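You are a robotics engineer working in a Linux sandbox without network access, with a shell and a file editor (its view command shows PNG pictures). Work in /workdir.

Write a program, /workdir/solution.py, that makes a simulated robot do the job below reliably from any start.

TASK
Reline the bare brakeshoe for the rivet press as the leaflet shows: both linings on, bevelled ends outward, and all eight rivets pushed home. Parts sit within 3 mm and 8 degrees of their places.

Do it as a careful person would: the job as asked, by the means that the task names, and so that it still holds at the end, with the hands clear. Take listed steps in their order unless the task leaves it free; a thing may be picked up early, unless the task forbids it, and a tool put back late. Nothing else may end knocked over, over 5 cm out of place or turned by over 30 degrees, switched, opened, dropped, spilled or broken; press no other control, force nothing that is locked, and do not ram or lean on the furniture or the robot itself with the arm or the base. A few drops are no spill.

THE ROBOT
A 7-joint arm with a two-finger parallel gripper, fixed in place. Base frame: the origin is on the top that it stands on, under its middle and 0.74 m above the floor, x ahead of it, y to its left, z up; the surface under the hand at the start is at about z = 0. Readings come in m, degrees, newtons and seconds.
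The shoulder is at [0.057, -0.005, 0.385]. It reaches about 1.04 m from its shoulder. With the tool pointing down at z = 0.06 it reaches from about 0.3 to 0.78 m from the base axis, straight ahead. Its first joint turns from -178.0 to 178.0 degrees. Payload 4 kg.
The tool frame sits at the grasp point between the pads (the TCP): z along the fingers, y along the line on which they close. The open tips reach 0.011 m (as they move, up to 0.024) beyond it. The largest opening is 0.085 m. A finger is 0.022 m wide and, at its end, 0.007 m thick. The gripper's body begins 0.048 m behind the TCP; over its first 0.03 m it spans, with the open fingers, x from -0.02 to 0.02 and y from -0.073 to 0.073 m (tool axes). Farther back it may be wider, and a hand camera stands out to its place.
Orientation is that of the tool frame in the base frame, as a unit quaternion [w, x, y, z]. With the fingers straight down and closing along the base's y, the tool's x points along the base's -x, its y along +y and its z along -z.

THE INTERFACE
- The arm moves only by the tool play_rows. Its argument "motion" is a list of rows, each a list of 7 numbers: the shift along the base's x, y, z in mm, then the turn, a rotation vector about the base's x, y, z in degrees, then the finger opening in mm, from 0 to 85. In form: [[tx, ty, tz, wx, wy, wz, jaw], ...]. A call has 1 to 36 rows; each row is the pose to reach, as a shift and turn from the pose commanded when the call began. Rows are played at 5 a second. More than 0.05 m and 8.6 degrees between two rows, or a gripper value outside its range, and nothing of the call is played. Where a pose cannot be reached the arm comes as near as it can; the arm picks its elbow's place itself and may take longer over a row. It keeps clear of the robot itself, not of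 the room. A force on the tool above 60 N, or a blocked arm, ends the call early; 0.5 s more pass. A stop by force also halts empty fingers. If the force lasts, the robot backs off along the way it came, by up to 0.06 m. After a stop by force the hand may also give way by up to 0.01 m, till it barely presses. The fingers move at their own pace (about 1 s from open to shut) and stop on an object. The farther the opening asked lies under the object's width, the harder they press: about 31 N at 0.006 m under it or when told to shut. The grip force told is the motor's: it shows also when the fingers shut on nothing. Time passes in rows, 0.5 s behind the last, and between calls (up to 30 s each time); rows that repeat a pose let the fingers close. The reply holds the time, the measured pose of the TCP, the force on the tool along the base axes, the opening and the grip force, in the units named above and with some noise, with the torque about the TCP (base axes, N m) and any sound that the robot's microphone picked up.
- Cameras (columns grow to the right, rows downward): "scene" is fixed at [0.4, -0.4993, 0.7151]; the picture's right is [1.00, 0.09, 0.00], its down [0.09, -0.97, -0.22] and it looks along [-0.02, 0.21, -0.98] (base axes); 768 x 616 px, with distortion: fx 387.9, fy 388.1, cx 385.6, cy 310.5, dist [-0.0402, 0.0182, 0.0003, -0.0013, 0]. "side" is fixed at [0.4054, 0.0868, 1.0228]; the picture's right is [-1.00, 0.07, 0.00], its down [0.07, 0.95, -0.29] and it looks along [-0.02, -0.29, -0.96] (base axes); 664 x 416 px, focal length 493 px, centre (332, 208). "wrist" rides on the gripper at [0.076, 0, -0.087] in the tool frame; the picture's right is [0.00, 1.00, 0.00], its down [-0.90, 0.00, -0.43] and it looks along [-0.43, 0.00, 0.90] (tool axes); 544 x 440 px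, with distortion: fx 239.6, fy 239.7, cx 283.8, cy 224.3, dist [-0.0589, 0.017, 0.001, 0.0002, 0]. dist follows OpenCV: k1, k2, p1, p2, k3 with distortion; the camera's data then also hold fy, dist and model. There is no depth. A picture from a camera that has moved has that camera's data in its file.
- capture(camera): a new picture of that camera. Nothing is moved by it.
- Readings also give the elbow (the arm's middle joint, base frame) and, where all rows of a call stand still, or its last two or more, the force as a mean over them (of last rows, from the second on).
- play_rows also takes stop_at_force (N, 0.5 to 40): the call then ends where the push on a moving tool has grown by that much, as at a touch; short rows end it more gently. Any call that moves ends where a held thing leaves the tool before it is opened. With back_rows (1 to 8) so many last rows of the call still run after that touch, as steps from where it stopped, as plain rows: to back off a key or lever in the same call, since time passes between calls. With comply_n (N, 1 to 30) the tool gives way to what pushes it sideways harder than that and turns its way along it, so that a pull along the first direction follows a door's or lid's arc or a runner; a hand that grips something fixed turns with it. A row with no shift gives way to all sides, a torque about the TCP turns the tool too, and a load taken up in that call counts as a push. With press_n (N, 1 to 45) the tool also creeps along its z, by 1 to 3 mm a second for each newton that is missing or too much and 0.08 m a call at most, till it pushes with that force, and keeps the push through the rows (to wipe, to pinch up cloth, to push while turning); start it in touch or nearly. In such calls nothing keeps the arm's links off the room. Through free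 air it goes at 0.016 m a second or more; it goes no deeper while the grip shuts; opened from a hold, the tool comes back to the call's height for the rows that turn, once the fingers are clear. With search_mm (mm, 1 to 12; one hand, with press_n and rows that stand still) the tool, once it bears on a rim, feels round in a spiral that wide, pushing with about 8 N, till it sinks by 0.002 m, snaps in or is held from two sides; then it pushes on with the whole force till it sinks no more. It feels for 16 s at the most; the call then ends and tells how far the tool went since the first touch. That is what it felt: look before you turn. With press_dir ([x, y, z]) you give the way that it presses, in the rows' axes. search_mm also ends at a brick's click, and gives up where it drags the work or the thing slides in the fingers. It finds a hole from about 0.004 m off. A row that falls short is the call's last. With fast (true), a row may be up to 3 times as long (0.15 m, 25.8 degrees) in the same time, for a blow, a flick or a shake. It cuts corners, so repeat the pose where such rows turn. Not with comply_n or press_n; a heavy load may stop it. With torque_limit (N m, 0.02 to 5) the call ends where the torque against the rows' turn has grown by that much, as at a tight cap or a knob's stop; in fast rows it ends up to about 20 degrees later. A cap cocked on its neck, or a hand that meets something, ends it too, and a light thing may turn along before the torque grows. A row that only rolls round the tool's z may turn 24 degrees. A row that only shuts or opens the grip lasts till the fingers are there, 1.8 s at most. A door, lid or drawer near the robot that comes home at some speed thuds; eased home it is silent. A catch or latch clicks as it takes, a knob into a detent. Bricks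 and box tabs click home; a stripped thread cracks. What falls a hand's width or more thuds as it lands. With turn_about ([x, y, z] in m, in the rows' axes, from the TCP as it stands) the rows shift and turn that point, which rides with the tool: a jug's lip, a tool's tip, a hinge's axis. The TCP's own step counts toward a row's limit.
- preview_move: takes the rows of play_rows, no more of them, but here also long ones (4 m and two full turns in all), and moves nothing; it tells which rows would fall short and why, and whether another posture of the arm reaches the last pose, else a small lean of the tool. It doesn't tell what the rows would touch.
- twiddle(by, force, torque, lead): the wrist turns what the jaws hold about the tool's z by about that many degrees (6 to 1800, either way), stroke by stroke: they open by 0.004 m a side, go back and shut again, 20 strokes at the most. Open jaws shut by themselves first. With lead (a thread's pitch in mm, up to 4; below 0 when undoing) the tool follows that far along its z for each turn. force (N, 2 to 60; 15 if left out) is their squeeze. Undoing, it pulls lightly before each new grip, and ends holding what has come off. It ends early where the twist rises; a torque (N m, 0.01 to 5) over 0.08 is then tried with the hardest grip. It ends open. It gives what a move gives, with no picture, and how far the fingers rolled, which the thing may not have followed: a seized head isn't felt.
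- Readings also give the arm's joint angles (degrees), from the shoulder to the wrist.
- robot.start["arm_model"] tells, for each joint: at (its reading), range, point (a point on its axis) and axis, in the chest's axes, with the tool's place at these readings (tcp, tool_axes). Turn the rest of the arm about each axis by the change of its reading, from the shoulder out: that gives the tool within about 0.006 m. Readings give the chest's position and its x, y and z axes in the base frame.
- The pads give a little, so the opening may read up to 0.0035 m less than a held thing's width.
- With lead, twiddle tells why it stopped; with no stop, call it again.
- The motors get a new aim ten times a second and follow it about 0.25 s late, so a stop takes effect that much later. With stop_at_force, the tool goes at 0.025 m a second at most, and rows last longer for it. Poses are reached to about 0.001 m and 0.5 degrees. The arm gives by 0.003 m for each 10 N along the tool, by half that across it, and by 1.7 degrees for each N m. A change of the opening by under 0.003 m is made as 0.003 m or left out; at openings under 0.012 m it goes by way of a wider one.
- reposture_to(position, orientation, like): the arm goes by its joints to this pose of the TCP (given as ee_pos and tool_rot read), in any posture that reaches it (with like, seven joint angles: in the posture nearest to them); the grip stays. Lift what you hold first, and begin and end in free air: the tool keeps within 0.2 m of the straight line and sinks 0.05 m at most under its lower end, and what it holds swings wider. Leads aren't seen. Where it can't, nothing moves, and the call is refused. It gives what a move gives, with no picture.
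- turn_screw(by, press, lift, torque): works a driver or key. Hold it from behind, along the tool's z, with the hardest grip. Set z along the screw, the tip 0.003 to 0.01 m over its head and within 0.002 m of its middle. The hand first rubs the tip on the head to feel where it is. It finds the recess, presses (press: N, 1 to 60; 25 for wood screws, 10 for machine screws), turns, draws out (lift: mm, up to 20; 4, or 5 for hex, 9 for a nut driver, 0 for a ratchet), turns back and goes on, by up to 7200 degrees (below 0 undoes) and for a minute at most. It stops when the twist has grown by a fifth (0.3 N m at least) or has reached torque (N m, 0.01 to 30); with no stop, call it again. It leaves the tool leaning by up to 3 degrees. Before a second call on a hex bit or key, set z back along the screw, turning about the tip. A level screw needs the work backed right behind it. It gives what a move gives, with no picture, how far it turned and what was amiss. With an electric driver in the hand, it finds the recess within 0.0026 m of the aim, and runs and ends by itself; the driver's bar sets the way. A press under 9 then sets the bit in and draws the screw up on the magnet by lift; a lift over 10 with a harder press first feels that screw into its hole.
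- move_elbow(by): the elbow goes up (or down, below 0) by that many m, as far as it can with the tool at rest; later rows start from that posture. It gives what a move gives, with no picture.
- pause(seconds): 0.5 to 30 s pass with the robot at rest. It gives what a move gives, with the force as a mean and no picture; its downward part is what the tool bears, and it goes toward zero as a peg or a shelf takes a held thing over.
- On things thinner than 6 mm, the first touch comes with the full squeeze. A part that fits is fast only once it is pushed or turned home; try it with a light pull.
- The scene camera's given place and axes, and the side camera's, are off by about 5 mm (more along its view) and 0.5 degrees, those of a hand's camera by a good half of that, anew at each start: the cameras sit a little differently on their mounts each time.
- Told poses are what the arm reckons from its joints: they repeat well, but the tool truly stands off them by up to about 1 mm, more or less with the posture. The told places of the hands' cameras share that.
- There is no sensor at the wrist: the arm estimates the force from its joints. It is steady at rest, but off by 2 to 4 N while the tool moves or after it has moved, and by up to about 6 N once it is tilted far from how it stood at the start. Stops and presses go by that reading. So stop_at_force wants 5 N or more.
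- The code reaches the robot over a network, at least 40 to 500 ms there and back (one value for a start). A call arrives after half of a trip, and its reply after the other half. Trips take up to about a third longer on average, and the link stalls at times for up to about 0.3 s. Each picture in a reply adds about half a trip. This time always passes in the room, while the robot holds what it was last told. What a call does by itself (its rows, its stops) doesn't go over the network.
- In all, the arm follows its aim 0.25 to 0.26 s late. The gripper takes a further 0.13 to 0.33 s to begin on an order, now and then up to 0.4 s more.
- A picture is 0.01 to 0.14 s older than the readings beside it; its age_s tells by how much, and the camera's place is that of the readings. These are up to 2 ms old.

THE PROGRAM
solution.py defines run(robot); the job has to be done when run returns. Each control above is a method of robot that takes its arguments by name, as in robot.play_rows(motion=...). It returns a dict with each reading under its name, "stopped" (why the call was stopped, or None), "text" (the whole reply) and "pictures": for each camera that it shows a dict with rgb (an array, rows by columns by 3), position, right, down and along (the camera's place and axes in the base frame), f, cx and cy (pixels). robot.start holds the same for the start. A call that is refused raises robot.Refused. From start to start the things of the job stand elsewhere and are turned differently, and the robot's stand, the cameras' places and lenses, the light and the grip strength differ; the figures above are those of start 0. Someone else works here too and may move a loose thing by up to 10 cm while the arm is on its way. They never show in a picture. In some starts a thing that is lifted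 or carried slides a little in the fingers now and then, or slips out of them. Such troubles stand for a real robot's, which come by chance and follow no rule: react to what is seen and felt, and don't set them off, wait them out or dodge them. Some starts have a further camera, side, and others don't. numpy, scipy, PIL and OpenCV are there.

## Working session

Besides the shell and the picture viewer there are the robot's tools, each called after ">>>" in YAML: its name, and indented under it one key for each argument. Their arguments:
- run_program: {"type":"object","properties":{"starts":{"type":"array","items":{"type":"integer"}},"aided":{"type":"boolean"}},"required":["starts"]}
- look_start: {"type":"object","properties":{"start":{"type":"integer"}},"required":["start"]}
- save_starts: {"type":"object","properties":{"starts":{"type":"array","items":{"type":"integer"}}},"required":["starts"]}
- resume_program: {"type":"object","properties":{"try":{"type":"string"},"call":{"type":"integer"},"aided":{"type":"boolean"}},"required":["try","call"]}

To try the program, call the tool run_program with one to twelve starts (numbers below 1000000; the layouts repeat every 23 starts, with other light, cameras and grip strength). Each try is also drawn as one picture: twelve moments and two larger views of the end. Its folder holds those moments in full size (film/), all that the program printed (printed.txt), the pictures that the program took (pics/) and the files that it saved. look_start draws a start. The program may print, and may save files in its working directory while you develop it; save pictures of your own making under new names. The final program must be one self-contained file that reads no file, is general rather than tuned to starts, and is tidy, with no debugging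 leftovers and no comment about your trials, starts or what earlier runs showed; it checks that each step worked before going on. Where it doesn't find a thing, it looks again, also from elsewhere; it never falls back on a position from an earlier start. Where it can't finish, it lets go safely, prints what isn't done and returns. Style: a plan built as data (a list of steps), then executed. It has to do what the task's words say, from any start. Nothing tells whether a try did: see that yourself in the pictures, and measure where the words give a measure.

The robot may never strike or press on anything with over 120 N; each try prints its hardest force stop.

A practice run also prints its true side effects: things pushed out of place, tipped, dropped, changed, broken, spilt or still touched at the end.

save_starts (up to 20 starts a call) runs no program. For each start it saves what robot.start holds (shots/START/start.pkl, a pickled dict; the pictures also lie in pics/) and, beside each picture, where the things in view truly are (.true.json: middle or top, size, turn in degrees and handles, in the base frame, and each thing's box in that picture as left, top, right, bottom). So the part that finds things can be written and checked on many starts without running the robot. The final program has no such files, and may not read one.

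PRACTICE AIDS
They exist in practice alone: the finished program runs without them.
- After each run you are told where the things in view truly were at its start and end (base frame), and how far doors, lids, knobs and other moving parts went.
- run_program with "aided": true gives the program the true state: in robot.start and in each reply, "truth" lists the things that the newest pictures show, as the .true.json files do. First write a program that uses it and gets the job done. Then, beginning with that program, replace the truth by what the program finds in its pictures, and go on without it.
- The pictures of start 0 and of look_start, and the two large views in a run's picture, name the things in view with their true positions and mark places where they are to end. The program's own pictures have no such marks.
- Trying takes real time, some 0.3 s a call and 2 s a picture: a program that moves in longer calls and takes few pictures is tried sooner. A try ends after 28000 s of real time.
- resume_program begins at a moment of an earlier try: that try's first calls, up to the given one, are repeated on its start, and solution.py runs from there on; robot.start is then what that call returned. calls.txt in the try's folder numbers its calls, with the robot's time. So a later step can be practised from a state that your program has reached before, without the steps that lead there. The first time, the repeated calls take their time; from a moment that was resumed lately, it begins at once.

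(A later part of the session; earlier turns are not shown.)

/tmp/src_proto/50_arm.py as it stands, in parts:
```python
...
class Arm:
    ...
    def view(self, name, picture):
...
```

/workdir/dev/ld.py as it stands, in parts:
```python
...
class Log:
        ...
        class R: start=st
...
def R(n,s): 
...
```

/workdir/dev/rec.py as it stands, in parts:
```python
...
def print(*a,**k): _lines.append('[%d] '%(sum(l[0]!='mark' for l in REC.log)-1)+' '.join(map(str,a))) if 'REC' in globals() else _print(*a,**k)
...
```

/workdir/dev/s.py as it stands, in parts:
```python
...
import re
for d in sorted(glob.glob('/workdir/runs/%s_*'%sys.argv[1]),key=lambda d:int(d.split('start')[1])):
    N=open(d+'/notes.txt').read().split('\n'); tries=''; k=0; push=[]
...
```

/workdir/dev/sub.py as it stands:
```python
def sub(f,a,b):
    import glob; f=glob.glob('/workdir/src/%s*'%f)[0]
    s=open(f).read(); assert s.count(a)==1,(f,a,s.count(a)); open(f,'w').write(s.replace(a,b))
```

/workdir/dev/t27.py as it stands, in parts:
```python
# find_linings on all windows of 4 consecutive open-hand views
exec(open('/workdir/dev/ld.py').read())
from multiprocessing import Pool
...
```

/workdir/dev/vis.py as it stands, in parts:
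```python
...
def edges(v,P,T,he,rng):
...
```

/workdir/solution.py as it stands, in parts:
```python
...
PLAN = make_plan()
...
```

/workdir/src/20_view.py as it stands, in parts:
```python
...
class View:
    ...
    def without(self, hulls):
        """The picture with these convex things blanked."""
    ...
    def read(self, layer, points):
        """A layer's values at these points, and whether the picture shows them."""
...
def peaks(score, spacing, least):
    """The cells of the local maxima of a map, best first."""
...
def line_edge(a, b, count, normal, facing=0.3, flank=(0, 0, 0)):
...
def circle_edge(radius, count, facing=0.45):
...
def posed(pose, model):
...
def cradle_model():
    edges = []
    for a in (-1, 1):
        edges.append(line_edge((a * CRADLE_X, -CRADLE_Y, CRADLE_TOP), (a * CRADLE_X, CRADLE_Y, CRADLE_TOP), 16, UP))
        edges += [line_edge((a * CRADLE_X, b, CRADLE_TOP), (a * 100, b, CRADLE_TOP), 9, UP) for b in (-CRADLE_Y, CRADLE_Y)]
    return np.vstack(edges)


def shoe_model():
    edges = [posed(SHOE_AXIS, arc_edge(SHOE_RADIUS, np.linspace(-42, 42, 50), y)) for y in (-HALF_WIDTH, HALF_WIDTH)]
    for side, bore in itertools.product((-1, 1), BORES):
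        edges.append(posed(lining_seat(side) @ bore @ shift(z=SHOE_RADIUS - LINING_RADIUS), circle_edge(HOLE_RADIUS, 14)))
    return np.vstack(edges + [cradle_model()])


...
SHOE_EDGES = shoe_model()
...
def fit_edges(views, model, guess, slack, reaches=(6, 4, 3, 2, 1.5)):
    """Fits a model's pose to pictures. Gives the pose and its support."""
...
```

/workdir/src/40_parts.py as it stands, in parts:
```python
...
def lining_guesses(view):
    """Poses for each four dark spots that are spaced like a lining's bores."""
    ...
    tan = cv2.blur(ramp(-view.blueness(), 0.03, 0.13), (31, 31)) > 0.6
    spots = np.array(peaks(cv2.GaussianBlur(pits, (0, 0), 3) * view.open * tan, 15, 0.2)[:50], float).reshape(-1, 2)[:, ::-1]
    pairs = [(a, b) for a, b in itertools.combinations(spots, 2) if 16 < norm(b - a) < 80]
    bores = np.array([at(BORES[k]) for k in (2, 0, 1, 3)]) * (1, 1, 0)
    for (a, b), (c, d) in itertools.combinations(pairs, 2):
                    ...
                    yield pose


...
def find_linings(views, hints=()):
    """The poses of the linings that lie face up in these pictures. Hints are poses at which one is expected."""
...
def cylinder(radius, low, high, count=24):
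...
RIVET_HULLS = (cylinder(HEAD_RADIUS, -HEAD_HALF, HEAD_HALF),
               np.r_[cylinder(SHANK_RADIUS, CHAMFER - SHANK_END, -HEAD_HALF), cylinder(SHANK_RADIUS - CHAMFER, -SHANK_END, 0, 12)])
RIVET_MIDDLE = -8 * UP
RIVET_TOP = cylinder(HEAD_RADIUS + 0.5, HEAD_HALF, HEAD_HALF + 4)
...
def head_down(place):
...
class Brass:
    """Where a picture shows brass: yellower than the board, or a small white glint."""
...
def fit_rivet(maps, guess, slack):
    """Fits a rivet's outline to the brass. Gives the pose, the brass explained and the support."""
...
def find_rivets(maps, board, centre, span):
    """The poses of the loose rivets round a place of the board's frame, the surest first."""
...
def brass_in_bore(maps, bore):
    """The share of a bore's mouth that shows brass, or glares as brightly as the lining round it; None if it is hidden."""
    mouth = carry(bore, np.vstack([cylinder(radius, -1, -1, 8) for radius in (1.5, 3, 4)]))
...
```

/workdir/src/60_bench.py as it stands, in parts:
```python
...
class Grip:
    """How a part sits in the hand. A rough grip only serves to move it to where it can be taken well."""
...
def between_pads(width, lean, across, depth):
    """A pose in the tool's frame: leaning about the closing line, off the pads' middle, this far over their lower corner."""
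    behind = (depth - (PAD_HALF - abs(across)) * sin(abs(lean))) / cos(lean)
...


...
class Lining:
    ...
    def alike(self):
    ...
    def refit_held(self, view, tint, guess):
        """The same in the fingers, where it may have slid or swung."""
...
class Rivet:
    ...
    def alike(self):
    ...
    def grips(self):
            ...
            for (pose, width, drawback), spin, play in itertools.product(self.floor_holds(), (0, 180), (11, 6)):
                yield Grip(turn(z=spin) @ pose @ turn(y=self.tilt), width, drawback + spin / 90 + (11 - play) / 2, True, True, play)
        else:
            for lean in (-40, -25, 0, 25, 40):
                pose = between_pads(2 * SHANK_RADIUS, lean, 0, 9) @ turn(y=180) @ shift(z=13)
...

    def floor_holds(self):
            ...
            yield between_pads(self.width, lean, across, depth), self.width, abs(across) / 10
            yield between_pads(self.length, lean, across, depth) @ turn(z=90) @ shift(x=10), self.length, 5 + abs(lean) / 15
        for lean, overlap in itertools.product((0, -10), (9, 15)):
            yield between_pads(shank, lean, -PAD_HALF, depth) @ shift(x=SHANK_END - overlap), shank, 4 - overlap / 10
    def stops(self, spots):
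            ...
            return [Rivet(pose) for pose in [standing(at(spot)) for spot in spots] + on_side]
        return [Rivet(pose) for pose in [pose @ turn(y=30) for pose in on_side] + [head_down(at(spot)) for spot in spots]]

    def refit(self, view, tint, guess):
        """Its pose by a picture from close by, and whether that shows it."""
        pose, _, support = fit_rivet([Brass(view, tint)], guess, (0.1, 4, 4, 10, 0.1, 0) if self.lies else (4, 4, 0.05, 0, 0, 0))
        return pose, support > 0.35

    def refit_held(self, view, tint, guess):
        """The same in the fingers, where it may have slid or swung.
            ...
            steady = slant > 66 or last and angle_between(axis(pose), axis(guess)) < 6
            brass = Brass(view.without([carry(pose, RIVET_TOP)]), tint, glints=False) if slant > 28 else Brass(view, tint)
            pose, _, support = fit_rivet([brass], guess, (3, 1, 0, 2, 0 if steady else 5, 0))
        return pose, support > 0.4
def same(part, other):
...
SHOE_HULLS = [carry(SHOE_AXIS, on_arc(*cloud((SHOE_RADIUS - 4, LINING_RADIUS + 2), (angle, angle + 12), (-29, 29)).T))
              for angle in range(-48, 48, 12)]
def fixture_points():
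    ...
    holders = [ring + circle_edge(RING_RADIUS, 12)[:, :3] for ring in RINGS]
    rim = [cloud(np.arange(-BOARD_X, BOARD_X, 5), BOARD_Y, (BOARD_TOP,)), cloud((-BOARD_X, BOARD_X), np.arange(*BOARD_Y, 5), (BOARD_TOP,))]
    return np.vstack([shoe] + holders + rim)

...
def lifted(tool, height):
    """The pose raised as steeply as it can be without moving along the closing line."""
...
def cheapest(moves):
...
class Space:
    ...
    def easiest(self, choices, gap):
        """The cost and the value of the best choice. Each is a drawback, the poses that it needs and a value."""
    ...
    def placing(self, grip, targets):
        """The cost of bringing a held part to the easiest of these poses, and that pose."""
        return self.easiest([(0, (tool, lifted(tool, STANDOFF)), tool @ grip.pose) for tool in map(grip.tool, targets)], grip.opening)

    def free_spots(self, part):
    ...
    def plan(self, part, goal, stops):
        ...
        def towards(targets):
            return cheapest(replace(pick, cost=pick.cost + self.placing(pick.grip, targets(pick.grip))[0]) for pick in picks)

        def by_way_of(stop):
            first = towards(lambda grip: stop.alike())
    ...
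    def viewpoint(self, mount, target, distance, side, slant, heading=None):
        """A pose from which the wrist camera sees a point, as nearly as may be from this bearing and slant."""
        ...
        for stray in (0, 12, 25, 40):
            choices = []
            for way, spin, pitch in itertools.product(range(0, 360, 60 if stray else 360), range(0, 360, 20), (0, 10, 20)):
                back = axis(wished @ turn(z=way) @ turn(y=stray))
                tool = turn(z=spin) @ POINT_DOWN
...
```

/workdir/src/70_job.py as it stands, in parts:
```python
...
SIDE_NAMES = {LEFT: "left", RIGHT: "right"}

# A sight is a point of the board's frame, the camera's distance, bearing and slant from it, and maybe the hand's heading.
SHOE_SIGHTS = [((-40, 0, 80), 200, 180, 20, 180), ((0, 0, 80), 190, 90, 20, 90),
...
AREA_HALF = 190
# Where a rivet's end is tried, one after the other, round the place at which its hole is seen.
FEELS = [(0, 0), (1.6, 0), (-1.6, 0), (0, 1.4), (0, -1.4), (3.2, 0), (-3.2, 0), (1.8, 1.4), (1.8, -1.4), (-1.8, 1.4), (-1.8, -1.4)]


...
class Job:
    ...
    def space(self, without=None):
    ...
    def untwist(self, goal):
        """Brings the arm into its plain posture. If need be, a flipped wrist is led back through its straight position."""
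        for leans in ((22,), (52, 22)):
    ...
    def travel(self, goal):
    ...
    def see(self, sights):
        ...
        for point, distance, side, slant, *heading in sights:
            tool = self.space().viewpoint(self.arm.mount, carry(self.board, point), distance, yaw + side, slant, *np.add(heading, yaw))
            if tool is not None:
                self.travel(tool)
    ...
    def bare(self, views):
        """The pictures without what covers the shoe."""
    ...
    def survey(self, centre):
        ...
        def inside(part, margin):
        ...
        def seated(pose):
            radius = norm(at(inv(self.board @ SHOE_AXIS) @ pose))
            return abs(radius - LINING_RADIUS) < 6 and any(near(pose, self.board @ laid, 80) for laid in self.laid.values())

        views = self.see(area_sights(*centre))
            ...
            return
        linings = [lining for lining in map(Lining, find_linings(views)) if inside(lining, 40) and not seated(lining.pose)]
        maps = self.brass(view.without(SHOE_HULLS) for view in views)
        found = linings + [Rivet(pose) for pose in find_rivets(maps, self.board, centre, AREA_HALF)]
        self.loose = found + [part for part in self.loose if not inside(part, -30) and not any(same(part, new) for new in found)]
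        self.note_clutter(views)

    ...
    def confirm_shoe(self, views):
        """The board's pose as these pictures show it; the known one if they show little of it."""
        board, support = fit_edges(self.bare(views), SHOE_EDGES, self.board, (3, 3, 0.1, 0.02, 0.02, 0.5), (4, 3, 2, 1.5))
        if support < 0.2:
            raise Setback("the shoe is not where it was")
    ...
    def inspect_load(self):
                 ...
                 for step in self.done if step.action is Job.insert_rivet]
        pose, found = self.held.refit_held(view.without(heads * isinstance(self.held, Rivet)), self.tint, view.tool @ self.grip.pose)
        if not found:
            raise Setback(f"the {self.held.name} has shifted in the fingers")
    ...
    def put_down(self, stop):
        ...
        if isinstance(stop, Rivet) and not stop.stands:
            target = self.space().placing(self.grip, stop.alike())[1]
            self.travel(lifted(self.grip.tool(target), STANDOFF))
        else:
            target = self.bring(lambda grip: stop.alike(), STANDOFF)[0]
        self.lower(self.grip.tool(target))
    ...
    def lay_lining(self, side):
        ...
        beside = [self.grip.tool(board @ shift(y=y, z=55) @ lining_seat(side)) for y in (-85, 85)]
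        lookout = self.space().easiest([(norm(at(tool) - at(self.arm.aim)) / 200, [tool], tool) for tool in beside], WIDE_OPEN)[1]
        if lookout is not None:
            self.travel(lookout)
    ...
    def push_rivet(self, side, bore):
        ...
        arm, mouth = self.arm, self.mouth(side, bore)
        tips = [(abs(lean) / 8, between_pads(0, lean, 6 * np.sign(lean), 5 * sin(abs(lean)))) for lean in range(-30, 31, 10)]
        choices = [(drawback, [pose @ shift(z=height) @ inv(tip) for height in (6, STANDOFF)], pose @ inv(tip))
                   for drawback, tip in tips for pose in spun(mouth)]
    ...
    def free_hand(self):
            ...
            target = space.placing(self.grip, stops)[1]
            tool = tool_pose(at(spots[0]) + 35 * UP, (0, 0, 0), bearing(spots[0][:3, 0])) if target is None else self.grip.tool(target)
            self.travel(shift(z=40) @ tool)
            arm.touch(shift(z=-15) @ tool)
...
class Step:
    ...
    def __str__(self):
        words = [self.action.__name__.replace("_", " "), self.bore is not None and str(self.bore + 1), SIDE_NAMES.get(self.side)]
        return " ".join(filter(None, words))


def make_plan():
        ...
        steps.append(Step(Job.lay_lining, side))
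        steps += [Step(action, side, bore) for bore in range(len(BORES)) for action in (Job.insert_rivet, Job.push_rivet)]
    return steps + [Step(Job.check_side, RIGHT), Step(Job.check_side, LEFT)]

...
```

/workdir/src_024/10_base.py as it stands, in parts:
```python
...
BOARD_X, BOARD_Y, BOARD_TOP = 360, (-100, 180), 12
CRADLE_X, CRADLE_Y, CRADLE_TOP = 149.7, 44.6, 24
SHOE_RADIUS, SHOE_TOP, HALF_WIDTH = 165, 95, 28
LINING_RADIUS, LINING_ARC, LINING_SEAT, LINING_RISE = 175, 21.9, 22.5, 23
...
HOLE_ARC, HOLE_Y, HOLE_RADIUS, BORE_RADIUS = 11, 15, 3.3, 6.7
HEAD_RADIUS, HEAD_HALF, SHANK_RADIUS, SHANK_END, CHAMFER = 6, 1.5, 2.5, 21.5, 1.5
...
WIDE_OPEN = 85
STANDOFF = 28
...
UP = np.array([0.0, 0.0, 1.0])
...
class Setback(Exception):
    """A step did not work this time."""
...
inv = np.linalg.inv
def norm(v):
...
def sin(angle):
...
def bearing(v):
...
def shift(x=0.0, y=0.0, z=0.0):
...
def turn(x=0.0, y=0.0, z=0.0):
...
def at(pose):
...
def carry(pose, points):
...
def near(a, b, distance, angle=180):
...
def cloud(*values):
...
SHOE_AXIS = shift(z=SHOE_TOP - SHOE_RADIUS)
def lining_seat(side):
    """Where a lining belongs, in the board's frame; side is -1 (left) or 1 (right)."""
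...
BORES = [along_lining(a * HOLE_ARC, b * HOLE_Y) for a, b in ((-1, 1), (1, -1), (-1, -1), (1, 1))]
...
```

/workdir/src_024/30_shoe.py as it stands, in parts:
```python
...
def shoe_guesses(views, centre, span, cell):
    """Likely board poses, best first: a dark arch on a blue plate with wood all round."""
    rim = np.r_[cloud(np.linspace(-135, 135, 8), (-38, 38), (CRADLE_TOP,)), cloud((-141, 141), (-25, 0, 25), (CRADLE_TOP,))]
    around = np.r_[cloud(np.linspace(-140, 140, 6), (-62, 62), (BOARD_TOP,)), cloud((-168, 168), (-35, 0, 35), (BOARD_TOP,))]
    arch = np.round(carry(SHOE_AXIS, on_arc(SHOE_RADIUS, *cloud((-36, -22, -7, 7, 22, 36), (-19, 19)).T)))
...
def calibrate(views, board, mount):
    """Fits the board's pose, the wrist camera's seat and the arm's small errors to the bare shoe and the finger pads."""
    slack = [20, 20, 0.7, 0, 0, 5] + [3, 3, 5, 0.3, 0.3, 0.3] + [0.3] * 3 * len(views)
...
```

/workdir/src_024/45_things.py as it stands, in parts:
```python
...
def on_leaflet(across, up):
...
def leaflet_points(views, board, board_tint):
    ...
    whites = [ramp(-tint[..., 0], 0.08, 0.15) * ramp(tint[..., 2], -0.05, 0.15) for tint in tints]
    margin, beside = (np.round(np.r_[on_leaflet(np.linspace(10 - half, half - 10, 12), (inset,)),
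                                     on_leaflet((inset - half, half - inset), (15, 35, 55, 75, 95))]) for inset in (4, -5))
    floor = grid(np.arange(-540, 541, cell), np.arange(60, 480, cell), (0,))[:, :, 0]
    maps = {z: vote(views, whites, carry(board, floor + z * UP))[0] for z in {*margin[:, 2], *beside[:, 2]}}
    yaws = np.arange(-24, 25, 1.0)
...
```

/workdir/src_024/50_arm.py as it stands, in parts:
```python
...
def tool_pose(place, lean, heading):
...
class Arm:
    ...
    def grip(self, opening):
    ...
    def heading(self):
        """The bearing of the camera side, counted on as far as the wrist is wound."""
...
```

```bash
cd /workdir && rm -rf src_025 && cp -r src src_025 && cat > dev/tidy1.py <<'EOF'
exec(open('/workdir/dev/sub.py').read())
sub(20,"""        edges += [line_edge((a * CRADLE_X, b, CRADLE_TOP), (a * 100, b, CRADLE_TOP), 9, UP) for b in (-CRADLE_Y, CRADLE_Y)]
""","""        edges += [line_edge((a * CRADLE_X, b, CRADLE_TOP), (a * 100, b, CRADLE_TOP), 9, UP)
                  for b in (-CRADLE_Y, CRADLE_Y)]
""")
sub(20,"""        edges.append(posed(lining_seat(side) @ bore @ shift(z=SHOE_RADIUS - LINING_RADIUS), circle_edge(HOLE_RADIUS, 14)))
""","""        hole = lining_seat(side) @ bore @ shift(z=SHOE_RADIUS - LINING_RADIUS)
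        edges.append(posed(hole, circle_edge(HOLE_RADIUS, 14)))
""")
sub(30,"""(CRADLE_TOP,)), cloud((-141, 141)""","""(CRADLE_TOP,)),
                cloud((-141, 141)""")
sub(30,"""(BOARD_TOP,)), cloud((-168, 168)""","""(BOARD_TOP,)),
                   cloud((-168, 168)""")
sub(30,'''"""Fits the board's pose, the wrist camera's seat and the arm's small errors to the bare shoe and the finger pads."""''',
 '''"""Fits the board's pose, the wrist camera's seat and the arm's small errors to the shoe and the finger pads."""''')
sub(40,"""    spots = np.array(peaks(cv2.GaussianBlur(pits, (0, 0), 3) * view.open * tan, 15, 0.2)[:50], float).reshape(-1, 2)[:, ::-1]
""","""    cells = peaks(cv2.GaussianBlur(pits, (0, 0), 3) * view.open * tan, 15, 0.2)[:50]
    spots = np.array(cells, float).reshape(-1, 2)[:, ::-1]
""")
sub(40,"""-HEAD_HALF), cylinder(SHANK_RADIUS - CHAMFER""","""-HEAD_HALF),
                     cylinder(SHANK_RADIUS - CHAMFER""")
sub(40,'''"""The share of a bore's mouth that shows brass, or glares as brightly as the lining round it; None if it is hidden."""''',
 '''"""The share of a bore's mouth that shows brass, or glares as brightly as the lining round it; None if hidden."""''')
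sub(45,"""    margin, beside = (np.round(np.r_[on_leaflet(np.linspace(10 - half, half - 10, 12), (inset,)),
                                     on_leaflet((inset - half, half - inset), (15, 35, 55, 75, 95))]) for inset in (4, -5))
""","""    margin, beside = (np.round(np.r_[on_leaflet(np.linspace(10 - half, half - 10, 12), (inset,)),
                                     on_leaflet((inset - half, half - inset), (15, 35, 55, 75, 95))])
                      for inset in (4, -5))
""")
sub(60,'''"""A pose in the tool's frame: leaning about the closing line, off the pads' middle, this far over their lower corner."""''',
 '''"""A pose in the tool's frame: leaning about the closing line, off the pads' middle, over their lower corner."""''')
sub(60,"""                yield Grip(turn(z=spin) @ pose @ turn(y=self.tilt), width, drawback + spin / 90 + (11 - play) / 2, True, True, play)
""","""                yield Grip(turn(z=spin) @ pose @ turn(y=self.tilt), width, drawback + spin / 90 + (11 - play) / 2,
                           rough=True, on_floor=True, play=play)
""")
sub(60,"""            yield between_pads(self.length, lean, across, depth) @ turn(z=90) @ shift(x=10), self.length, 5 + abs(lean) / 15
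""","""            end_to_end = between_pads(self.length, lean, across, depth) @ turn(z=90) @ shift(x=10)
            yield end_to_end, self.length, 5 + abs(lean) / 15
""")
sub(60,"""        return [Rivet(pose) for pose in [pose @ turn(y=30) for pose in on_side] + [head_down(at(spot)) for spot in spots]]
""","""        toppling = [pose @ turn(y=30) for pose in on_side]
        return [Rivet(pose) for pose in toppling + [head_down(at(spot)) for spot in spots]]
""")
sub(60,"""        pose, _, support = fit_rivet([Brass(view, tint)], guess, (0.1, 4, 4, 10, 0.1, 0) if self.lies else (4, 4, 0.05, 0, 0, 0))
""","""        slack = (0.1, 4, 4, 10, 0.1, 0) if self.lies else (4, 4, 0.05, 0, 0, 0)
        pose, _, support = fit_rivet([Brass(view, tint)], guess, slack)
""")
sub(60,"""            brass = Brass(view.without([carry(pose, RIVET_TOP)]), tint, glints=False) if slant > 28 else Brass(view, tint)
""","""            topless = view.without([carry(pose, RIVET_TOP)])
            brass = Brass(topless, tint, glints=False) if slant > 28 else Brass(view, tint)
""")
sub(60,"""(BOARD_TOP,)), cloud((-BOARD_X, BOARD_X), np.arange""","""(BOARD_TOP,)),
           cloud((-BOARD_X, BOARD_X), np.arange""")
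sub(60,"""        return self.easiest([(0, (tool, lifted(tool, STANDOFF)), tool @ grip.pose) for tool in map(grip.tool, targets)], grip.opening)
""","""        choices = [(0, (tool, lifted(tool, STANDOFF)), tool @ grip.pose) for tool in map(grip.tool, targets)]
        return self.easiest(choices, grip.opening)
""")
sub(60,"""            return cheapest(replace(pick, cost=pick.cost + self.placing(pick.grip, targets(pick.grip))[0]) for pick in picks)
""","""            return cheapest(replace(pick, cost=pick.cost + self.placing(pick.grip, targets(pick.grip))[0])
                            for pick in picks)
""")
sub(60,"""            choices = []
            for way, spin, pitch in itertools.product(range(0, 360, 60 if stray else 360), range(0, 360, 20), (0, 10, 20)):
""","""            choices, ways = [], range(0, 360, 60 if stray else 360)
            for way, spin, pitch in itertools.product(ways, range(0, 360, 20), (0, 10, 20)):
""")
sub(70,"# A sight is a point of the board's frame, the camera's distance, bearing and slant from it, and maybe the hand's heading.",
 "# A sight: a point of the board's frame, the camera's distance, bearing and slant from it, maybe the hand's heading.")
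sub(70,"(-3.2, 0), (1.8, 1.4)","(-3.2, 0),\n         (1.8, 1.4)")
sub(70,'''"""Brings the arm into its plain posture. If need be, a flipped wrist is led back through its straight position."""''',
 '''"""Brings the arm into its plain posture, leading a flipped wrist through its straight position if need be."""''')
sub(70,"""            tool = self.space().viewpoint(self.arm.mount, carry(self.board, point), distance, yaw + side, slant, *np.add(heading, yaw))
""","""            target = carry(self.board, point)
            tool = self.space().viewpoint(self.arm.mount, target, distance, yaw + side, slant, *np.add(heading, yaw))
""")
sub(70,"""            radius = norm(at(inv(self.board @ SHOE_AXIS) @ pose))
            return abs(radius - LINING_RADIUS) < 6 and any(near(pose, self.board @ laid, 80) for laid in self.laid.values())
""","""            on_shoe = abs(norm(at(inv(self.board @ SHOE_AXIS) @ pose)) - LINING_RADIUS) < 6
            return on_shoe and any(near(pose, self.board @ laid, 80) for laid in self.laid.values())
""")
sub(70,"""        linings = [lining for lining in map(Lining, find_linings(views)) if inside(lining, 40) and not seated(lining.pose)]
""","""        linings = [part for part in map(Lining, find_linings(views)) if inside(part, 40) and not seated(part.pose)]
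""")
sub(70,"""        self.loose = found + [part for part in self.loose if not inside(part, -30) and not any(same(part, new) for new in found)]
""","""        elsewhere = [part for part in self.loose if not inside(part, -30)]
        self.loose = found + [part for part in elsewhere if not any(same(part, new) for new in found)]
""")
sub(70,"""        board, support = fit_edges(self.bare(views), SHOE_EDGES, self.board, (3, 3, 0.1, 0.02, 0.02, 0.5), (4, 3, 2, 1.5))
""","""        slack = 3, 3, 0.1, 0.02, 0.02, 0.5
        board, support = fit_edges(self.bare(views), SHOE_EDGES, self.board, slack, (4, 3, 2, 1.5))
""")
sub(70,"""        pose, found = self.held.refit_held(view.without(heads * isinstance(self.held, Rivet)), self.tint, view.tool @ self.grip.pose)
""","""        plain = view.without(heads) if isinstance(self.held, Rivet) else view
        pose, found = self.held.refit_held(plain, self.tint, view.tool @ self.grip.pose)
""")
sub(70,"""        lookout = self.space().easiest([(norm(at(tool) - at(self.arm.aim)) / 200, [tool], tool) for tool in beside], WIDE_OPEN)[1]
""","""        choices = [(norm(at(tool) - at(self.arm.aim)) / 200, [tool], tool) for tool in beside]
        lookout = self.space().easiest(choices, WIDE_OPEN)[1]
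""")
sub(70,"""5 * sin(abs(lean)))) for lean in range(-30, 31, 10)]""","""5 * sin(abs(lean))))
                for lean in range(-30, 31, 10)]""")
sub(70,"""            tool = tool_pose(at(spots[0]) + 35 * UP, (0, 0, 0), bearing(spots[0][:3, 0])) if target is None else self.grip.tool(target)
""","""            upright = tool_pose(at(spots[0]) + 35 * UP, (0, 0, 0), bearing(spots[0][:3, 0]))
            tool = upright if target is None else self.grip.tool(target)
""")
sub(70,"""        words = [self.action.__name__.replace("_", " "), self.bore is not None and str(self.bore + 1), SIDE_NAMES.get(self.side)]
        return " ".join(filter(None, words))
""","""        number = self.bore is not None and str(self.bore + 1)
        return " ".join(filter(None, [self.action.__name__.replace("_", " "), number, SIDE_NAMES.get(self.side)]))
""")
sub(70,"""        steps += [Step(action, side, bore) for bore in range(len(BORES)) for action in (Job.insert_rivet, Job.push_rivet)]
""","""        for bore in range(len(BORES)):
            steps += [Step(Job.insert_rivet, side, bore), Step(Job.push_rivet, side, bore)]
""")
sub(70,"""            target = self.space().placing(self.grip, stop.alike())[1]
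            self.travel(""","""            target = self.space().placing(self.grip, stop.alike())[1]
            if target is None:
                raise Setback("the rivet can't be put down as it is held")
            self.travel(""")
EOF
python dev/tidy1.py && awk 'length > 120 {print FILENAME":"FNR": "length}' src/*.py; grep -n "SHOE_HULLS" src/*.py
```

```text
src/60_bench.py:177:SHOE_HULLS = [carry(SHOE_AXIS, on_arc(*cloud((SHOE_RADIUS - 4, LINING_RADIUS + 2), (angle, angle + 12), (-29, 29)).T))
src/70_job.py:149:        maps = self.brass(view.without(SHOE_HULLS) for view in views)
```

```bash
cd /workdir && grep -n "SHOE_HULLS" src_024/*.py src_025/*.py; cat dev/ld.py; cat dev/trace.py dev/rec.py; ls runs | tail -30
```

```text
src_024/60_bench.py:172:SHOE_HULLS = [carry(SHOE_AXIS, on_arc(*cloud((SHOE_RADIUS - 4, LINING_RADIUS + 2), (angle, angle + 12), (-29, 29)).T))
src_024/70_job.py:147:        maps = self.brass(view.without(SHOE_HULLS) for view in views)
src_025/60_bench.py:172:SHOE_HULLS = [carry(SHOE_AXIS, on_arc(*cloud((SHOE_RADIUS - 4, LINING_RADIUS + 2), (angle, angle + 12), (-29, 29)).T))
src_025/70_job.py:147:        maps = self.brass(view.without(SHOE_HULLS) for view in views)
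import sys,glob,pickle,time
exec(''.join(open(f).read() for f in sorted(glob.glob('/workdir/src/*.py'))))
from PIL import Image
np.set_printoptions(precision=2, suppress=True, linewidth=170)
def unpic(p): return {**p,'rgb':cv2.imdecode(p['png'],1)}
class Log:
    def __init__(s,d):
        s.name=d.rstrip('/').split('/')[-1]; s.log=pickle.load(open(d+'/log.pkl','rb')); st=s.log[0][2]; st['pictures']={k:unpic(v) for k,v in st['pictures'].items()}
        class R: start=st
        s.arm=A=Arm(R); A.told_mount=A.mount; s.truth=st.get('truth'); s.views=[]; tag=''; n=0; truth=s.truth; s.marks=[]
        for name,kw,r in s.log:
            if name=='mark' and kw['tag']=='cal': s.board=kw['board']; A.mount=kw['mount']
        for name,kw,r in s.log[1:]:
            if name=='mark': tag=kw['tag']; s.marks.append((n,kw)); continue
            n+=1; truth=r.get('truth') or truth
            if 'ee_pos' in r: A.note(r)
            if name=='capture':
                p=unpic(r['pictures'][kw['camera']]); v=View(p,A.tool,A.gap,A.mount) if kw['camera']=='wrist' else View(p); v.tag=tag; v.n=n; v.truth=truth; s.views.append(v); tag=''
        s.end=truth
        if s.name[:3] in('006','007'):
            s.board,A.mount,s.sup=calibrate(s.tagged('shoe')+s.tagged('jaw')[:2],s.board,A.told_mount)
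            for v in s.views: v.seat(A.mount)
    def tagged(s,t): return [v for v in s.views if v.tag.startswith(t)]
    def at(s,n): return min(s.views,key=lambda v:abs(v.n-n))
    def things(s,n): return [t for t in s.truth if n in t['name']] or [t for v in s.views for t in v.truth if n in t['name']][:1]
SURV=sorted(glob.glob('/workdir/runs/00[67]_*'))
def pack(ims,out,W=1900):
    x=y=h=0;pos=[]
    for im in ims:
        if x+im.shape[1]>W: x=0;y+=h;h=0
        pos.append((x,y));x+=im.shape[1];h=max(h,im.shape[0])
    M=Image.new('RGB',(max(p[0]+im.shape[1] for p,im in zip(pos,ims)),y+h))
    for p,im in zip(pos,ims): M.paste(Image.fromarray(np.clip(im,0,255).astype(np.uint8)),p)
    M.save(out)
def crop(v,P,h,scale,layer=None,pts=()):
    u=np.round(v.project(np.array(P,float))); im=v.rgb if layer is None else np.dstack([layer]*3).astype(np.float32)
    im=cv2.resize(cv2.getRectSubPix(im,(2*h+1,2*h+1),(float(u[0]),float(u[1]))),None,fx=scale,fy=scale,interpolation=cv2.INTER_CUBIC)
    im=np.ascontiguousarray(np.clip(im,0,255).astype(np.uint8))
    for Q,col in zip(pts,((0,255,0),(255,0,0),(0,100,255))):
        for a in v.project(Q): cv2.circle(im,tuple((((a-u+h+.5)*scale-.5)*16).astype(int).tolist()),10,col,-1,cv2.LINE_AA,4)
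    return im
def yellow(L):
    ys=[]
    for v in L.tagged('shoe'):
        y,ok=v.read(v.tints(),carry(L.board,cloud(np.r_[-200:200:8],np.r_[70:170:8],(12,)))); ys+=list(y[ok])
    return np.median(ys,0)
def C(t): return np.array(t['centre'])*1000
def outline(v,pose,h,scale,layer=None,pts=()):
    P=carry(pose,RIVET_MIDDLE); im=crop(v,P,h,scale,layer,pts); u=np.round(v.project(P)); n=im.shape[0]
    px=(cloud(range(n),range(n))[:,::-1]+.5)/scale-.5-h+u; d=inside_rivet(v,pose,px).reshape(n,n)
    im[(abs(d)<.5/scale)&(np.add.outer(range(n),range(n))%4<2)]=(0,255,255); return im
def marks(L,k,n): return [m for i,m in L.marks if i==n and m['tag']==k]
def calls(L,a,b,text=False):
    cs=[c for c in L.log if c[0]!='mark']
    for n in range(a,b+1):
        name,kw,r=cs[n]
        if 'ee_pos' in r: print(n,name,len(kw.get('motion',[])),np.round(kw.get('motion',[[0]])[-1],1),np.array(r['ee_pos'])*1000,r['force'],r['finger_gap'],r['t'],r['stopped'] if text else bool(r['stopped']))

def track(L,name,a=0,b=9999,least=0.5):
    "prints changes of truth positions in the true board frame"
    s=L.things('brakeshoe')[0]; B=inv(shift(*C(s)[:2])@turn(z=s['yaw'])); known=[]; cs=[c for c in L.log if c[0]!='mark']
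    for n,(nm,kw,r) in enumerate(cs):
        for t in r.get('truth') or []:
            if name in t['name']:
                p=carry(B,C(t))
                if not any(norm(p-k)<least for k in known):
                    known.append(p)
                    if a<=n<=b: print(n,nm,t['name'],p.round(1),t.get('tilt'),t['yaw'])
def R(n,s): 
    L=Log('/workdir/runs/%03d_start%d'%(n,s)); L.tint=[m['tint'] for i,m in L.marks if m['tag']=='tint'][-1]; return L
def show(ims,W=1900):
    import os
    if os.path.exists('/workdir/view/a.png'): os.remove('/workdir/view/a.png')
    pack(ims,'/workdir/view/a.png',W)
# ---- development tracing
def _d(a,b):
    m=inv(a)@b; return '%s %s'%(at(m),turn_of(m))
import sys as _sys, functools as _ft
def _wrap(name,show,callers=None):
    owner,attr=(globals()[name.split('.')[0]],name.split('.')[1]) if '.' in name else (None,name)
    f=getattr(owner,attr) if owner else globals()[attr]
    @_ft.wraps(f)
    def g(*a,**k):
        who=_sys._getframe(1).f_code.co_name; r=f(*a,**k); globals()['_who']=who
        if callers is None or who not in callers: print(who+'>'+attr,show(r,*a,**k))
        return r
    setattr(owner,attr,g) if owner else globals().__setitem__(attr,g)
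def _mk(kind,r,g): REC.mark(kind,pose=r[0],guess=g,who=_who,rest=r[1:]); return ''
_wrap('fit_edges',lambda r,v,m,g,*a:_mk('lin' if m is LINING_EDGES else 'shoe',r,g)+'%s sup %.2f'%(_d(g,r[0]),r[1]),('find_linings','fit_lining','refit_held','<listcomp>','<genexpr>'))
_wrap('fit_rivet',lambda r,m,g,*a:_mk('riv',r,g)+'%s gain %.0f sup %.2f'%(_d(g,r[0]),r[1],r[2]),('rivet_at','refit_held','<listcomp>','<genexpr>'))
def _held(kind):
    def f(r,s,v,t,g):
        globals()['_who']='refit_held'; return _mk(kind,r,g)+'%s %s'%(_d(g,r[0]),r[1])+(' sup %.2f'%edge_support([v],posed(r[0],LINING_EDGES)) if kind=='lin' else '')
    return f
_wrap('Rivet.refit_held',_held('riv')); _wrap('Lining.refit_held',_held('lin'))
_wrap('fit_lining',lambda r,v,g,*a:_mk('lin',r,g)+'%s sup %.2f'%(_d(g,r[0]),r[1]),('rough_poses','<genexpr>','<listcomp>','fit_either_way','refit_held'))
_wrap('find_linings',lambda r,v,h=():[_mk('lin',(p,1),h[0])+_d(h[0],p) for p in r if near(p,h[0],45)],('survey',))
_wrap('calibrate',lambda r,v,b,m:(REC.mark('cal',board=r[0],mount=r[1]),at(r[0]),_d(m,r[1]),'%.2f'%r[2])[1:])
_wrap('board_tint',lambda r,*a:REC.mark('tint',tint=r))
_wrap('misfit',lambda r,*a:'%.2f %.2f'%r,('confirm_lining',))
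_wrap('brass_in_bore',lambda r,m,b:(REC.mark('bore',pose=b,share=r,views=len(m)),r and round(r,2))[1])
def _lam(g): return np.degrees(np.arctan2(-g.pose[0,2],-g.pose[2,2]))
_wrap('Job.choose',lambda m,s,*a:'%s at %s tilt %.0f cost %.1f lam %.0f w%d stop %s j %s'%(m.part.name,s.on_board(m.part.pose),angle_between(axis(m.part.pose),UP),m.cost,_lam(m.grip),m.grip.width,m.stop and (s.on_board(m.stop.pose),getattr(m.stop,'tilt','')),np.round(plain_posture(m.tool))))
_wrap('Job.survey',lambda r,s,c:'%s: '%np.round(c)+' '.join('%s%s%d'%(p.name[0],s.on_board(p.pose).round().astype(int),angle_between(axis(p.pose),UP)) for p in s.loose))
_wrap('Arm.touch',lambda r,s,g,*a:'%s left %.1f'%(bool(s.stopped),r))
_wrap('Arm.grip',lambda r,s,o:'%.0f gap %.1f'%(o,s.gap),('let_go','push_rivet'))
_wrap('Arm.unwind',lambda r,s,g:np.round(s.joints))
_re=Arm.raise_elbow
def _r(s):
    j=np.round(s.joints); _re(s)
    if abs(j[2])>40: print('travel>raise_elbow',j,np.round(s.joints))
Arm.raise_elbow=_r
_perform=Step.perform
def _p(s,job): print('== STEP',s,'t=%.0f'%[l[2]['t'] for l in REC.log if 't' in l[2]][-1]); REC.mark('step',text=str(s)); _perform(s,job)
Step.perform=_p

# ---- development recorder
import pickle as _pickle, traceback as _tb
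np.set_printoptions(precision=1, suppress=True, linewidth=170)
class Recorder:
    def __init__(s, robot):
        s._r=robot; s.Refused=robot.Refused; s.start=robot.start; s.log=[('start',{},s._slim(robot.start))]; s.truth=robot.start.get('truth')
    def _slim(s,r):
        r=dict(r); r['pictures']={k:{**{a:b for a,b in v.items() if a!='rgb'},'png':cv2.imencode('.png',v['rgb'])[1]} for k,v in r.get('pictures',{}).items()}; return r
    def mark(s,tag,**kw): s.log.append(('mark',{'tag':tag,**kw},{}))
    def __getattr__(s,name):
        f=getattr(s._r,name)
        def call(**kw):
            r=f(**kw); s.log.append((name,kw,s._slim(r))); s.truth=r.get('truth') or s.truth
            if r.get('stopped') and 'as was asked' not in r['stopped'] or 'short' in r['text'] or 'sound' in r['text']: print('  !!',name,r.get('t'),str(r['stopped'])[:120],[l[:200] for l in r['text'].split('\n') if 'short' in l or 'sound' in l])
            return r
        return call
_run=run
_print=print; _lines=[]
def print(*a,**k): _lines.append('[%d] '%(sum(l[0]!='mark' for l in REC.log)-1)+' '.join(map(str,a))) if 'REC' in globals() else _print(*a,**k)
def run(robot):
    global REC
    REC=Recorder(robot)
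    try: _run(REC)
    except Exception: print(_tb.format_exc()); _print('CRASH',_tb.format_exc()[-300:])
    finally: open('notes.txt','w').write('\n'.join(_lines)+'\n'); _pickle.dump(REC.log,open('log.pkl','wb'))
018_start34
019_start34
020_start34
021_start34
022_start34
023_start30
024_start46
024_start52
024_start54
024_start55
024_start57
024_start58
024_start59
024_start60
024_start61
024_start64
024_start67
024_start68
025_start59
025_start70
025_start71
025_start72
025_start73
025_start74
025_start76
025_start77
025_start79
025_start82
025_start85
025_start88
```

```bash
cd /workdir && grep -h "survey" runs/025_start70/notes.txt | cut -c1-220 | head; grep -c ">survey" runs/02[45]_*/notes.txt; grep -h "recover>survey\|choose>survey\|put_down>survey" runs/02[45]_*/notes.txt | cut -c1-60 | head -80
```

```text
[32] find_parts>survey [295  60]: l[288 -50  34]0 r[249  31  34]0 r[237 156  34]1 r[281 178  34]0 r[291 140  34]0
[45] find_parts>survey [-295   60]: l[-294  -72   31]9 r[-325   32   34]0 r[-274  173   34]0 r[-276  125   34]0 r[-367   78   22]1 l[288 -50  34]0 r[249  31  34]0 r[237 156  34]1 r[281 178  34]0 r[291 140  34]0
[88] recover>survey [-276.   80.]: r[-325   32   34]0 r[-197  113   18]81 r[-274  172   34]0 r[-367   78   22]1 l[288 -50  34]0 r[249  31  34]0 r[237 156  34]1 r[281 178  34]0 r[291 140  34]0
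[179] put_down>survey [ 8. 82.]: r[  6 111  18]82 l[288 -50  34]0 r[249  31  34]0 r[237 156  34]1 r[281 178  34]0 r[291 140  34]0
[208] put_down>survey [-70.  82.]: r[-69 112  34]0 l[288 -50  34]0 r[249  31  34]0 r[237 156  34]1 r[281 178  34]0 r[291 140  34]0
runs/024_start46/notes.txt:7
runs/024_start52/notes.txt:2
runs/024_start54/notes.txt:2
runs/024_start55/notes.txt:2
runs/024_start57/notes.txt:2
runs/024_start58/notes.txt:5
runs/024_start59/notes.txt:11
runs/024_start60/notes.txt:4
runs/024_start61/notes.txt:6
runs/024_start64/notes.txt:3
runs/024_start67/notes.txt:4
runs/024_start68/notes.txt:4
runs/025_start59/notes.txt:5
runs/025_start70/notes.txt:5
runs/025_start71/notes.txt:4
runs/025_start72/notes.txt:5
runs/025_start73/notes.txt:7
runs/025_start74/notes.txt:5
runs/025_start76/notes.txt:5
runs/025_start77/notes.txt:2
runs/025_start79/notes.txt:7
runs/025_start82/notes.txt:4
runs/025_start85/notes.txt:6
runs/025_start88/notes.txt:4
[69] recover>survey [-223. -106.]: l[-236 -107   29]5 r[-289
[94] recover>survey [-72.  80.]: l[-50  87  35]0 r[-256  123
[123] recover>survey [-50.  80.]: l[-50  90  34]0 r[-249  15
[156] put_down>survey [ 0. 82.]: l[  0 112  34]0 r[-249  152
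[288] recover>survey [263. -36.]: l[264 -35  34]0 r[350  -5 
[161] recover>survey [-229.   80.]: r[-254   79   14]179 l[2
[187] put_down>survey [ 8. 82.]: r[  4 113  18]84 l[264 -34 
[215] put_down>survey [-70.  82.]: r[-70 112  34]0 l[264 -34
[96] recover>survey [-131.    2.]: r[-167   23   18]79 r[-32
[188] recover>survey [-167.   23.]: r[-167   25   18]78 l[24
[221] put_down>survey [ 8. 82.]: l[243 -37  35]0 r[  8 112  
[253] put_down>survey [-70.  82.]: l[64  0 82]23 r[-66 112  
[301] recover>survey [40. -0.]: l[243 -37  35]0 r[317 134  3
[314] recover>survey [-33.  80.]: l[243 -37  35]0 r[317 134 
[363] recover>survey [ 13. -39.]: l[87  0 86]25 r[317 134  3
[388] recover>survey [81.  0.]: l[86  0 86]25 r[246 173  34]
[412] recover>survey [32.  0.]: l[87  0 86]26 r[246 173  34]
[212] recover>survey [44. 13.]: r[-140  113   34]0 r[313 142
[225] recover>survey [-142.   80.]: r[-139  112   34]0 r[313
[227] recover>survey [239.  80.]: r[321  93  34]0 r[356 100 
[277] recover>survey [ 44. -13.]: r[ 70 113  34]0 r[297 162 
[290] recover>survey [68. 80.]: r[ 70 113  34]0 r[297 162  1
[352] put_down>survey [-70.  82.]: r[-68 112  34]1
[179] recover>survey [298. -35.]: l[277   2  34]0 r[324  45 
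[105] recover>survey [-45. -15.]: r[-235  171   34]0 r[-255 
[132] recover>survey [-46. -15.]: r[-234  170   34]0 r[-255 
[131] recover>survey [-320.   80.]: r[-325   60   18]81 r[-3
[182] put_down>survey [-70.  82.]: r[-70 113  34]0 l[264 -36
[112] recover>survey [-327.   16.]: r[-338  -46   18]79 r[-2
[186] put_down>survey [-70.  82.]: r[-71 111  34]0 l[242 -36
[235] recover>survey [327. -23.]: l[243 -36  35]0 r[339  62 
[88] recover>survey [-276.   80.]: r[-325   32   34]0 r[-197
[179] put_down>survey [ 8. 82.]: r[  6 111  18]82 l[288 -50 
[208] put_down>survey [-70.  82.]: r[-69 112  34]0 l[288 -50
[273] put_down>survey [ 8. 82.]: r[  8 113  18]84
[306] put_down>survey [-70.  82.]: r[-69 112  34]1
[70] recover>survey [-219.  -13.]: l[-229   -7   35]0 r[-369
[305] put_down>survey [-8. 82.]: r[ -9 112  18]83
[336] put_down>survey [-70.  82.]: r[-68 113  34]0
[161] put_down>survey [ 8. 82.]: r[  6 112  18]82 l[264 -36 
[190] put_down>survey [-70.  82.]: r[-71 112  34]1 l[264 -36
[229] recover>survey [246. -35.]: l[266   4  34]0 r[223  64 
[340] choose>survey [ 290. -140.]: 
[352] choose>survey [290. 110.]: r[369  93  22]0
[273] recover>survey [120.  80.]: r[168 165  18]80
[306] put_down>survey [ 8. 82.]: r[  7 113  18]84
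[340] put_down>survey [-0. 82.]: r[ -1 113  34]1
[259] choose>survey [290. 110.]: r[384  63   6]83
[286] put_down>survey [ 8. 82.]: r[  7 113  18]83
[315] put_down>survey [-70.  82.]: r[-70 112  34]0
[74] put_down>survey [-0. 82.]: l[  0 112  34]0 r[-305  153 
[123] recover>survey [-235.   80.]: r[-359  160   34]0 r[-26
[219] put_down>survey [-70.  82.]: r[-68 113  34]0 l[270 -56
[332] recover>survey [112.   2.]: r[204  42  18]81 r[370  99
[390] put_down>survey [-0. 82.]: r[ -1 112  34]0
[112] recover>survey [-261.   80.]: r[-336   50   34]0 r[-32
[186] put_down>survey [-70.  82.]: r[-74 112  34]1 l[243 -37
[88] recover>survey [-262.   80.]: r[-222   54   19]77 r[-25
[182] put_down>survey [ 8. 82.]: r[  6 111  18]83 l[264 -35 
[211] put_down>survey [-0. 82.]: r[  0 112  34]0 l[264 -35  
[260] put_down>survey [-0. 82.]: l[  0 112  34]0 r[262 115  
[159] put_down>survey [ 8. 82.]: r[  7 112  18]82 l[265 -35 
[187] put_down>survey [-70.  82.]: r[-71 112  34]1 l[265 -35
```

```bash
cd /workdir && cat > dev/t30.py <<'EOF'
exec(open('/workdir/dev/ld.py').read())
import re
for d in sorted(glob.glob('/workdir/runs/%s_*'%sys.argv[1])):
    N=[l for l in open(d+'/notes.txt') if '>survey' in l and 'find_parts' not in l]
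    if not N: continue
    L=R(int(sys.argv[1]),int(d.split('start')[1]))
    for l in N:
        n=int(re.match(r'\[(\d+)\]',l).group(1)); c=np.array(re.search(r'survey \[(.*?)\]',l).group(1).split(),float)
        if abs(c[0])>260: continue
        V=[v for v in L.views if n-14<v.n<=n and v.gap>80][-4:]
        if len(V)<2: continue
        out=[]
        for hulls in ([],[carry(L.board,h) for h in SHOE_HULLS]):
            F=find_rivets([Brass(v.without(hulls),L.tint) for v in V],L.board,c,AREA_HALF)
            out.append(sorted(tuple(at(inv(L.board)@p).round().astype(int).tolist()) for p in F))
        same_=len(out[0])==len(out[1]) and all(norm(np.subtract(a,b))<1.8 for a,b in zip(*out))
        print(L.name,n,c,len(V),'same %d'%len(out[0]) if same_ else out,flush=True)
EOF
export OMP_NUM_THREADS=1; (timeout 550 python dev/t30.py 024 > /tmp/a24.txt 2>&1 &) ; timeout 550 python dev/t30.py 025; cat /tmp/a24.txt
```

```text
025_start59 186 [-70.  82.] 4 same 1
025_start70 179 [ 8. 82.] 4 same 1
025_start70 208 [-70.  82.] 4 same 1
025_start71 273 [ 8. 82.] 4 same 1
025_start71 306 [-70.  82.] 4 same 1
025_start72 70 [-219.  -13.] 4 same 4
025_start72 305 [-8. 82.] 4 same 1
025_start72 336 [-70.  82.] 4 same 1
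025_start73 161 [ 8. 82.] 4 same 1
025_start73 190 [-70.  82.] 4 same 1
025_start73 229 [246. -35.] 4 same 1
025_start74 273 [120.  80.] 4 same 1
025_start74 306 [ 8. 82.] 4 same 1
025_start74 340 [-0. 82.] 4 same 1
025_start76 286 [ 8. 82.] 4 same 1
025_start76 315 [-70.  82.] 4 same 1
025_start79 74 [-0. 82.] 4 same 0
025_start79 123 [-235.   80.] 4 same 4
025_start79 219 [-70.  82.] 4 same 1
025_start79 332 [112.   2.] 4 same 1
025_start79 390 [-0. 82.] 4 same 1
025_start82 186 [-70.  82.] 4 same 1
025_start85 182 [ 8. 82.] 4 same 1
025_start85 211 [-0. 82.] 4 same 1
025_start85 260 [-0. 82.] 4 same 0
025_start88 159 [ 8. 82.] 4 same 1
025_start88 187 [-70.  82.] 4 same 1
024_start46 69 [-223. -106.] 4 same 1
024_start46 94 [-72.  80.] 4 same 2
024_start46 123 [-50.  80.] 4 same 1
024_start46 156 [ 0. 82.] 4 same 0
024_start58 161 [-229.   80.] 4 [[(-254, 79, 14), (-81, 14, 46)], [(-254, 79, 14)]]
024_start58 187 [ 8. 82.] 4 same 1
024_start58 215 [-70.  82.] 4 same 1
024_start59 96 [-131.    2.] 4 same 4
024_start59 188 [-167.   23.] 4 same 1
024_start59 221 [ 8. 82.] 4 same 1
024_start59 253 [-70.  82.] 4 same 1
024_start59 301 [40. -0.] 4 same 0
024_start59 314 [-33.  80.] 4 same 0
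024_start59 363 [ 13. -39.] 4 same 0
024_start59 388 [81.  0.] 4 same 1
024_start59 412 [32.  0.] 4 same 0
024_start60 212 [44. 13.] 4 same 1
024_start60 225 [-142.   80.] 4 same 1
024_start61 227 [239.  80.] 4 same 3
024_start61 277 [ 44. -13.] 4 same 1
024_start61 290 [68. 80.] 4 same 1
024_start61 352 [-70.  82.] 4 same 1
024_start67 105 [-45. -15.] 4 same 1
024_start67 132 [-46. -15.] 4 same 1
024_start68 182 [-70.  82.] 4 same 1
```

```bash
cd /workdir && cat > dev/tidy2.py <<'EOF'
exec(open('/workdir/dev/sub.py').read())
sub(70,"""        maps = self.brass(view.without(SHOE_HULLS) for view in views)
""","""        maps = self.brass(view.without(carry(self.board, hull) for hull in SHOE_HULLS) for view in views)
""")
EOF
python dev/tidy2.py && cat src/*.py > solution.py && python - <<'EOF'
import ast,re,collections
s=open('/workdir/solution.py').read(); t=ast.parse(s)
names=set()
for n in ast.walk(t):
    if isinstance(n,(ast.FunctionDef,ast.ClassDef)): names.add(n.name)
    elif isinstance(n,ast.Name) and isinstance(n.ctx,ast.Store): names.add(n.id)
    elif isinstance(n,ast.Attribute) and isinstance(n.ctx,ast.Store): names.add(n.attr)
    elif isinstance(n,ast.alias): names.add(n.asname or n.name)
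    elif isinstance(n,ast.arg): names.add(n.arg)
w=collections.Counter(re.findall(r'\w+',s))
print('used once:',[n for n in names if w[n]<2])
exec(s); print(len(PLAN),[str(p) for p in PLAN][:8])
EOF
grep -n "#" solution.py | grep -v "# ------"; tail -c 200 solution.py | od -c | tail -3; wc solution.py
```

```text
used once: ['run', '__str__']
23 ['find shoe', 'find parts right', 'find parts left', 'lay lining left', 'insert rivet 1 left', 'push rivet 1 left', 'insert rivet 2 left', 'push rivet 2 left']
19:# The parts
31:# The robot
288:# A model is an array with one row for each edge point: its place, its tangent, the normal of its face,
289:# the normal of the narrow flank below it, and how squarely (a cosine) the face has to be seen for the
290:# edge to count. Where a flank is only just in view, its upper edge is lost beside its lower one.
1246:# A sight: a point of the board's frame, the camera's distance, bearing and slant from it, maybe the hand's heading.
1252:# Where a rivet's end is tried, one after the other, round the place at which its hole is seen.
1284:    # Getting about
1336:    # Finding things
1445:    # Handling
1561:    # Assembling
1630:    # Setbacks
0000260   "   T   h   e       s   h   o   e       i   s       r   e   l
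0000300   i   n   e   d   .   "   )  \n
0000310
 1719  9527 78349 solution.py
```

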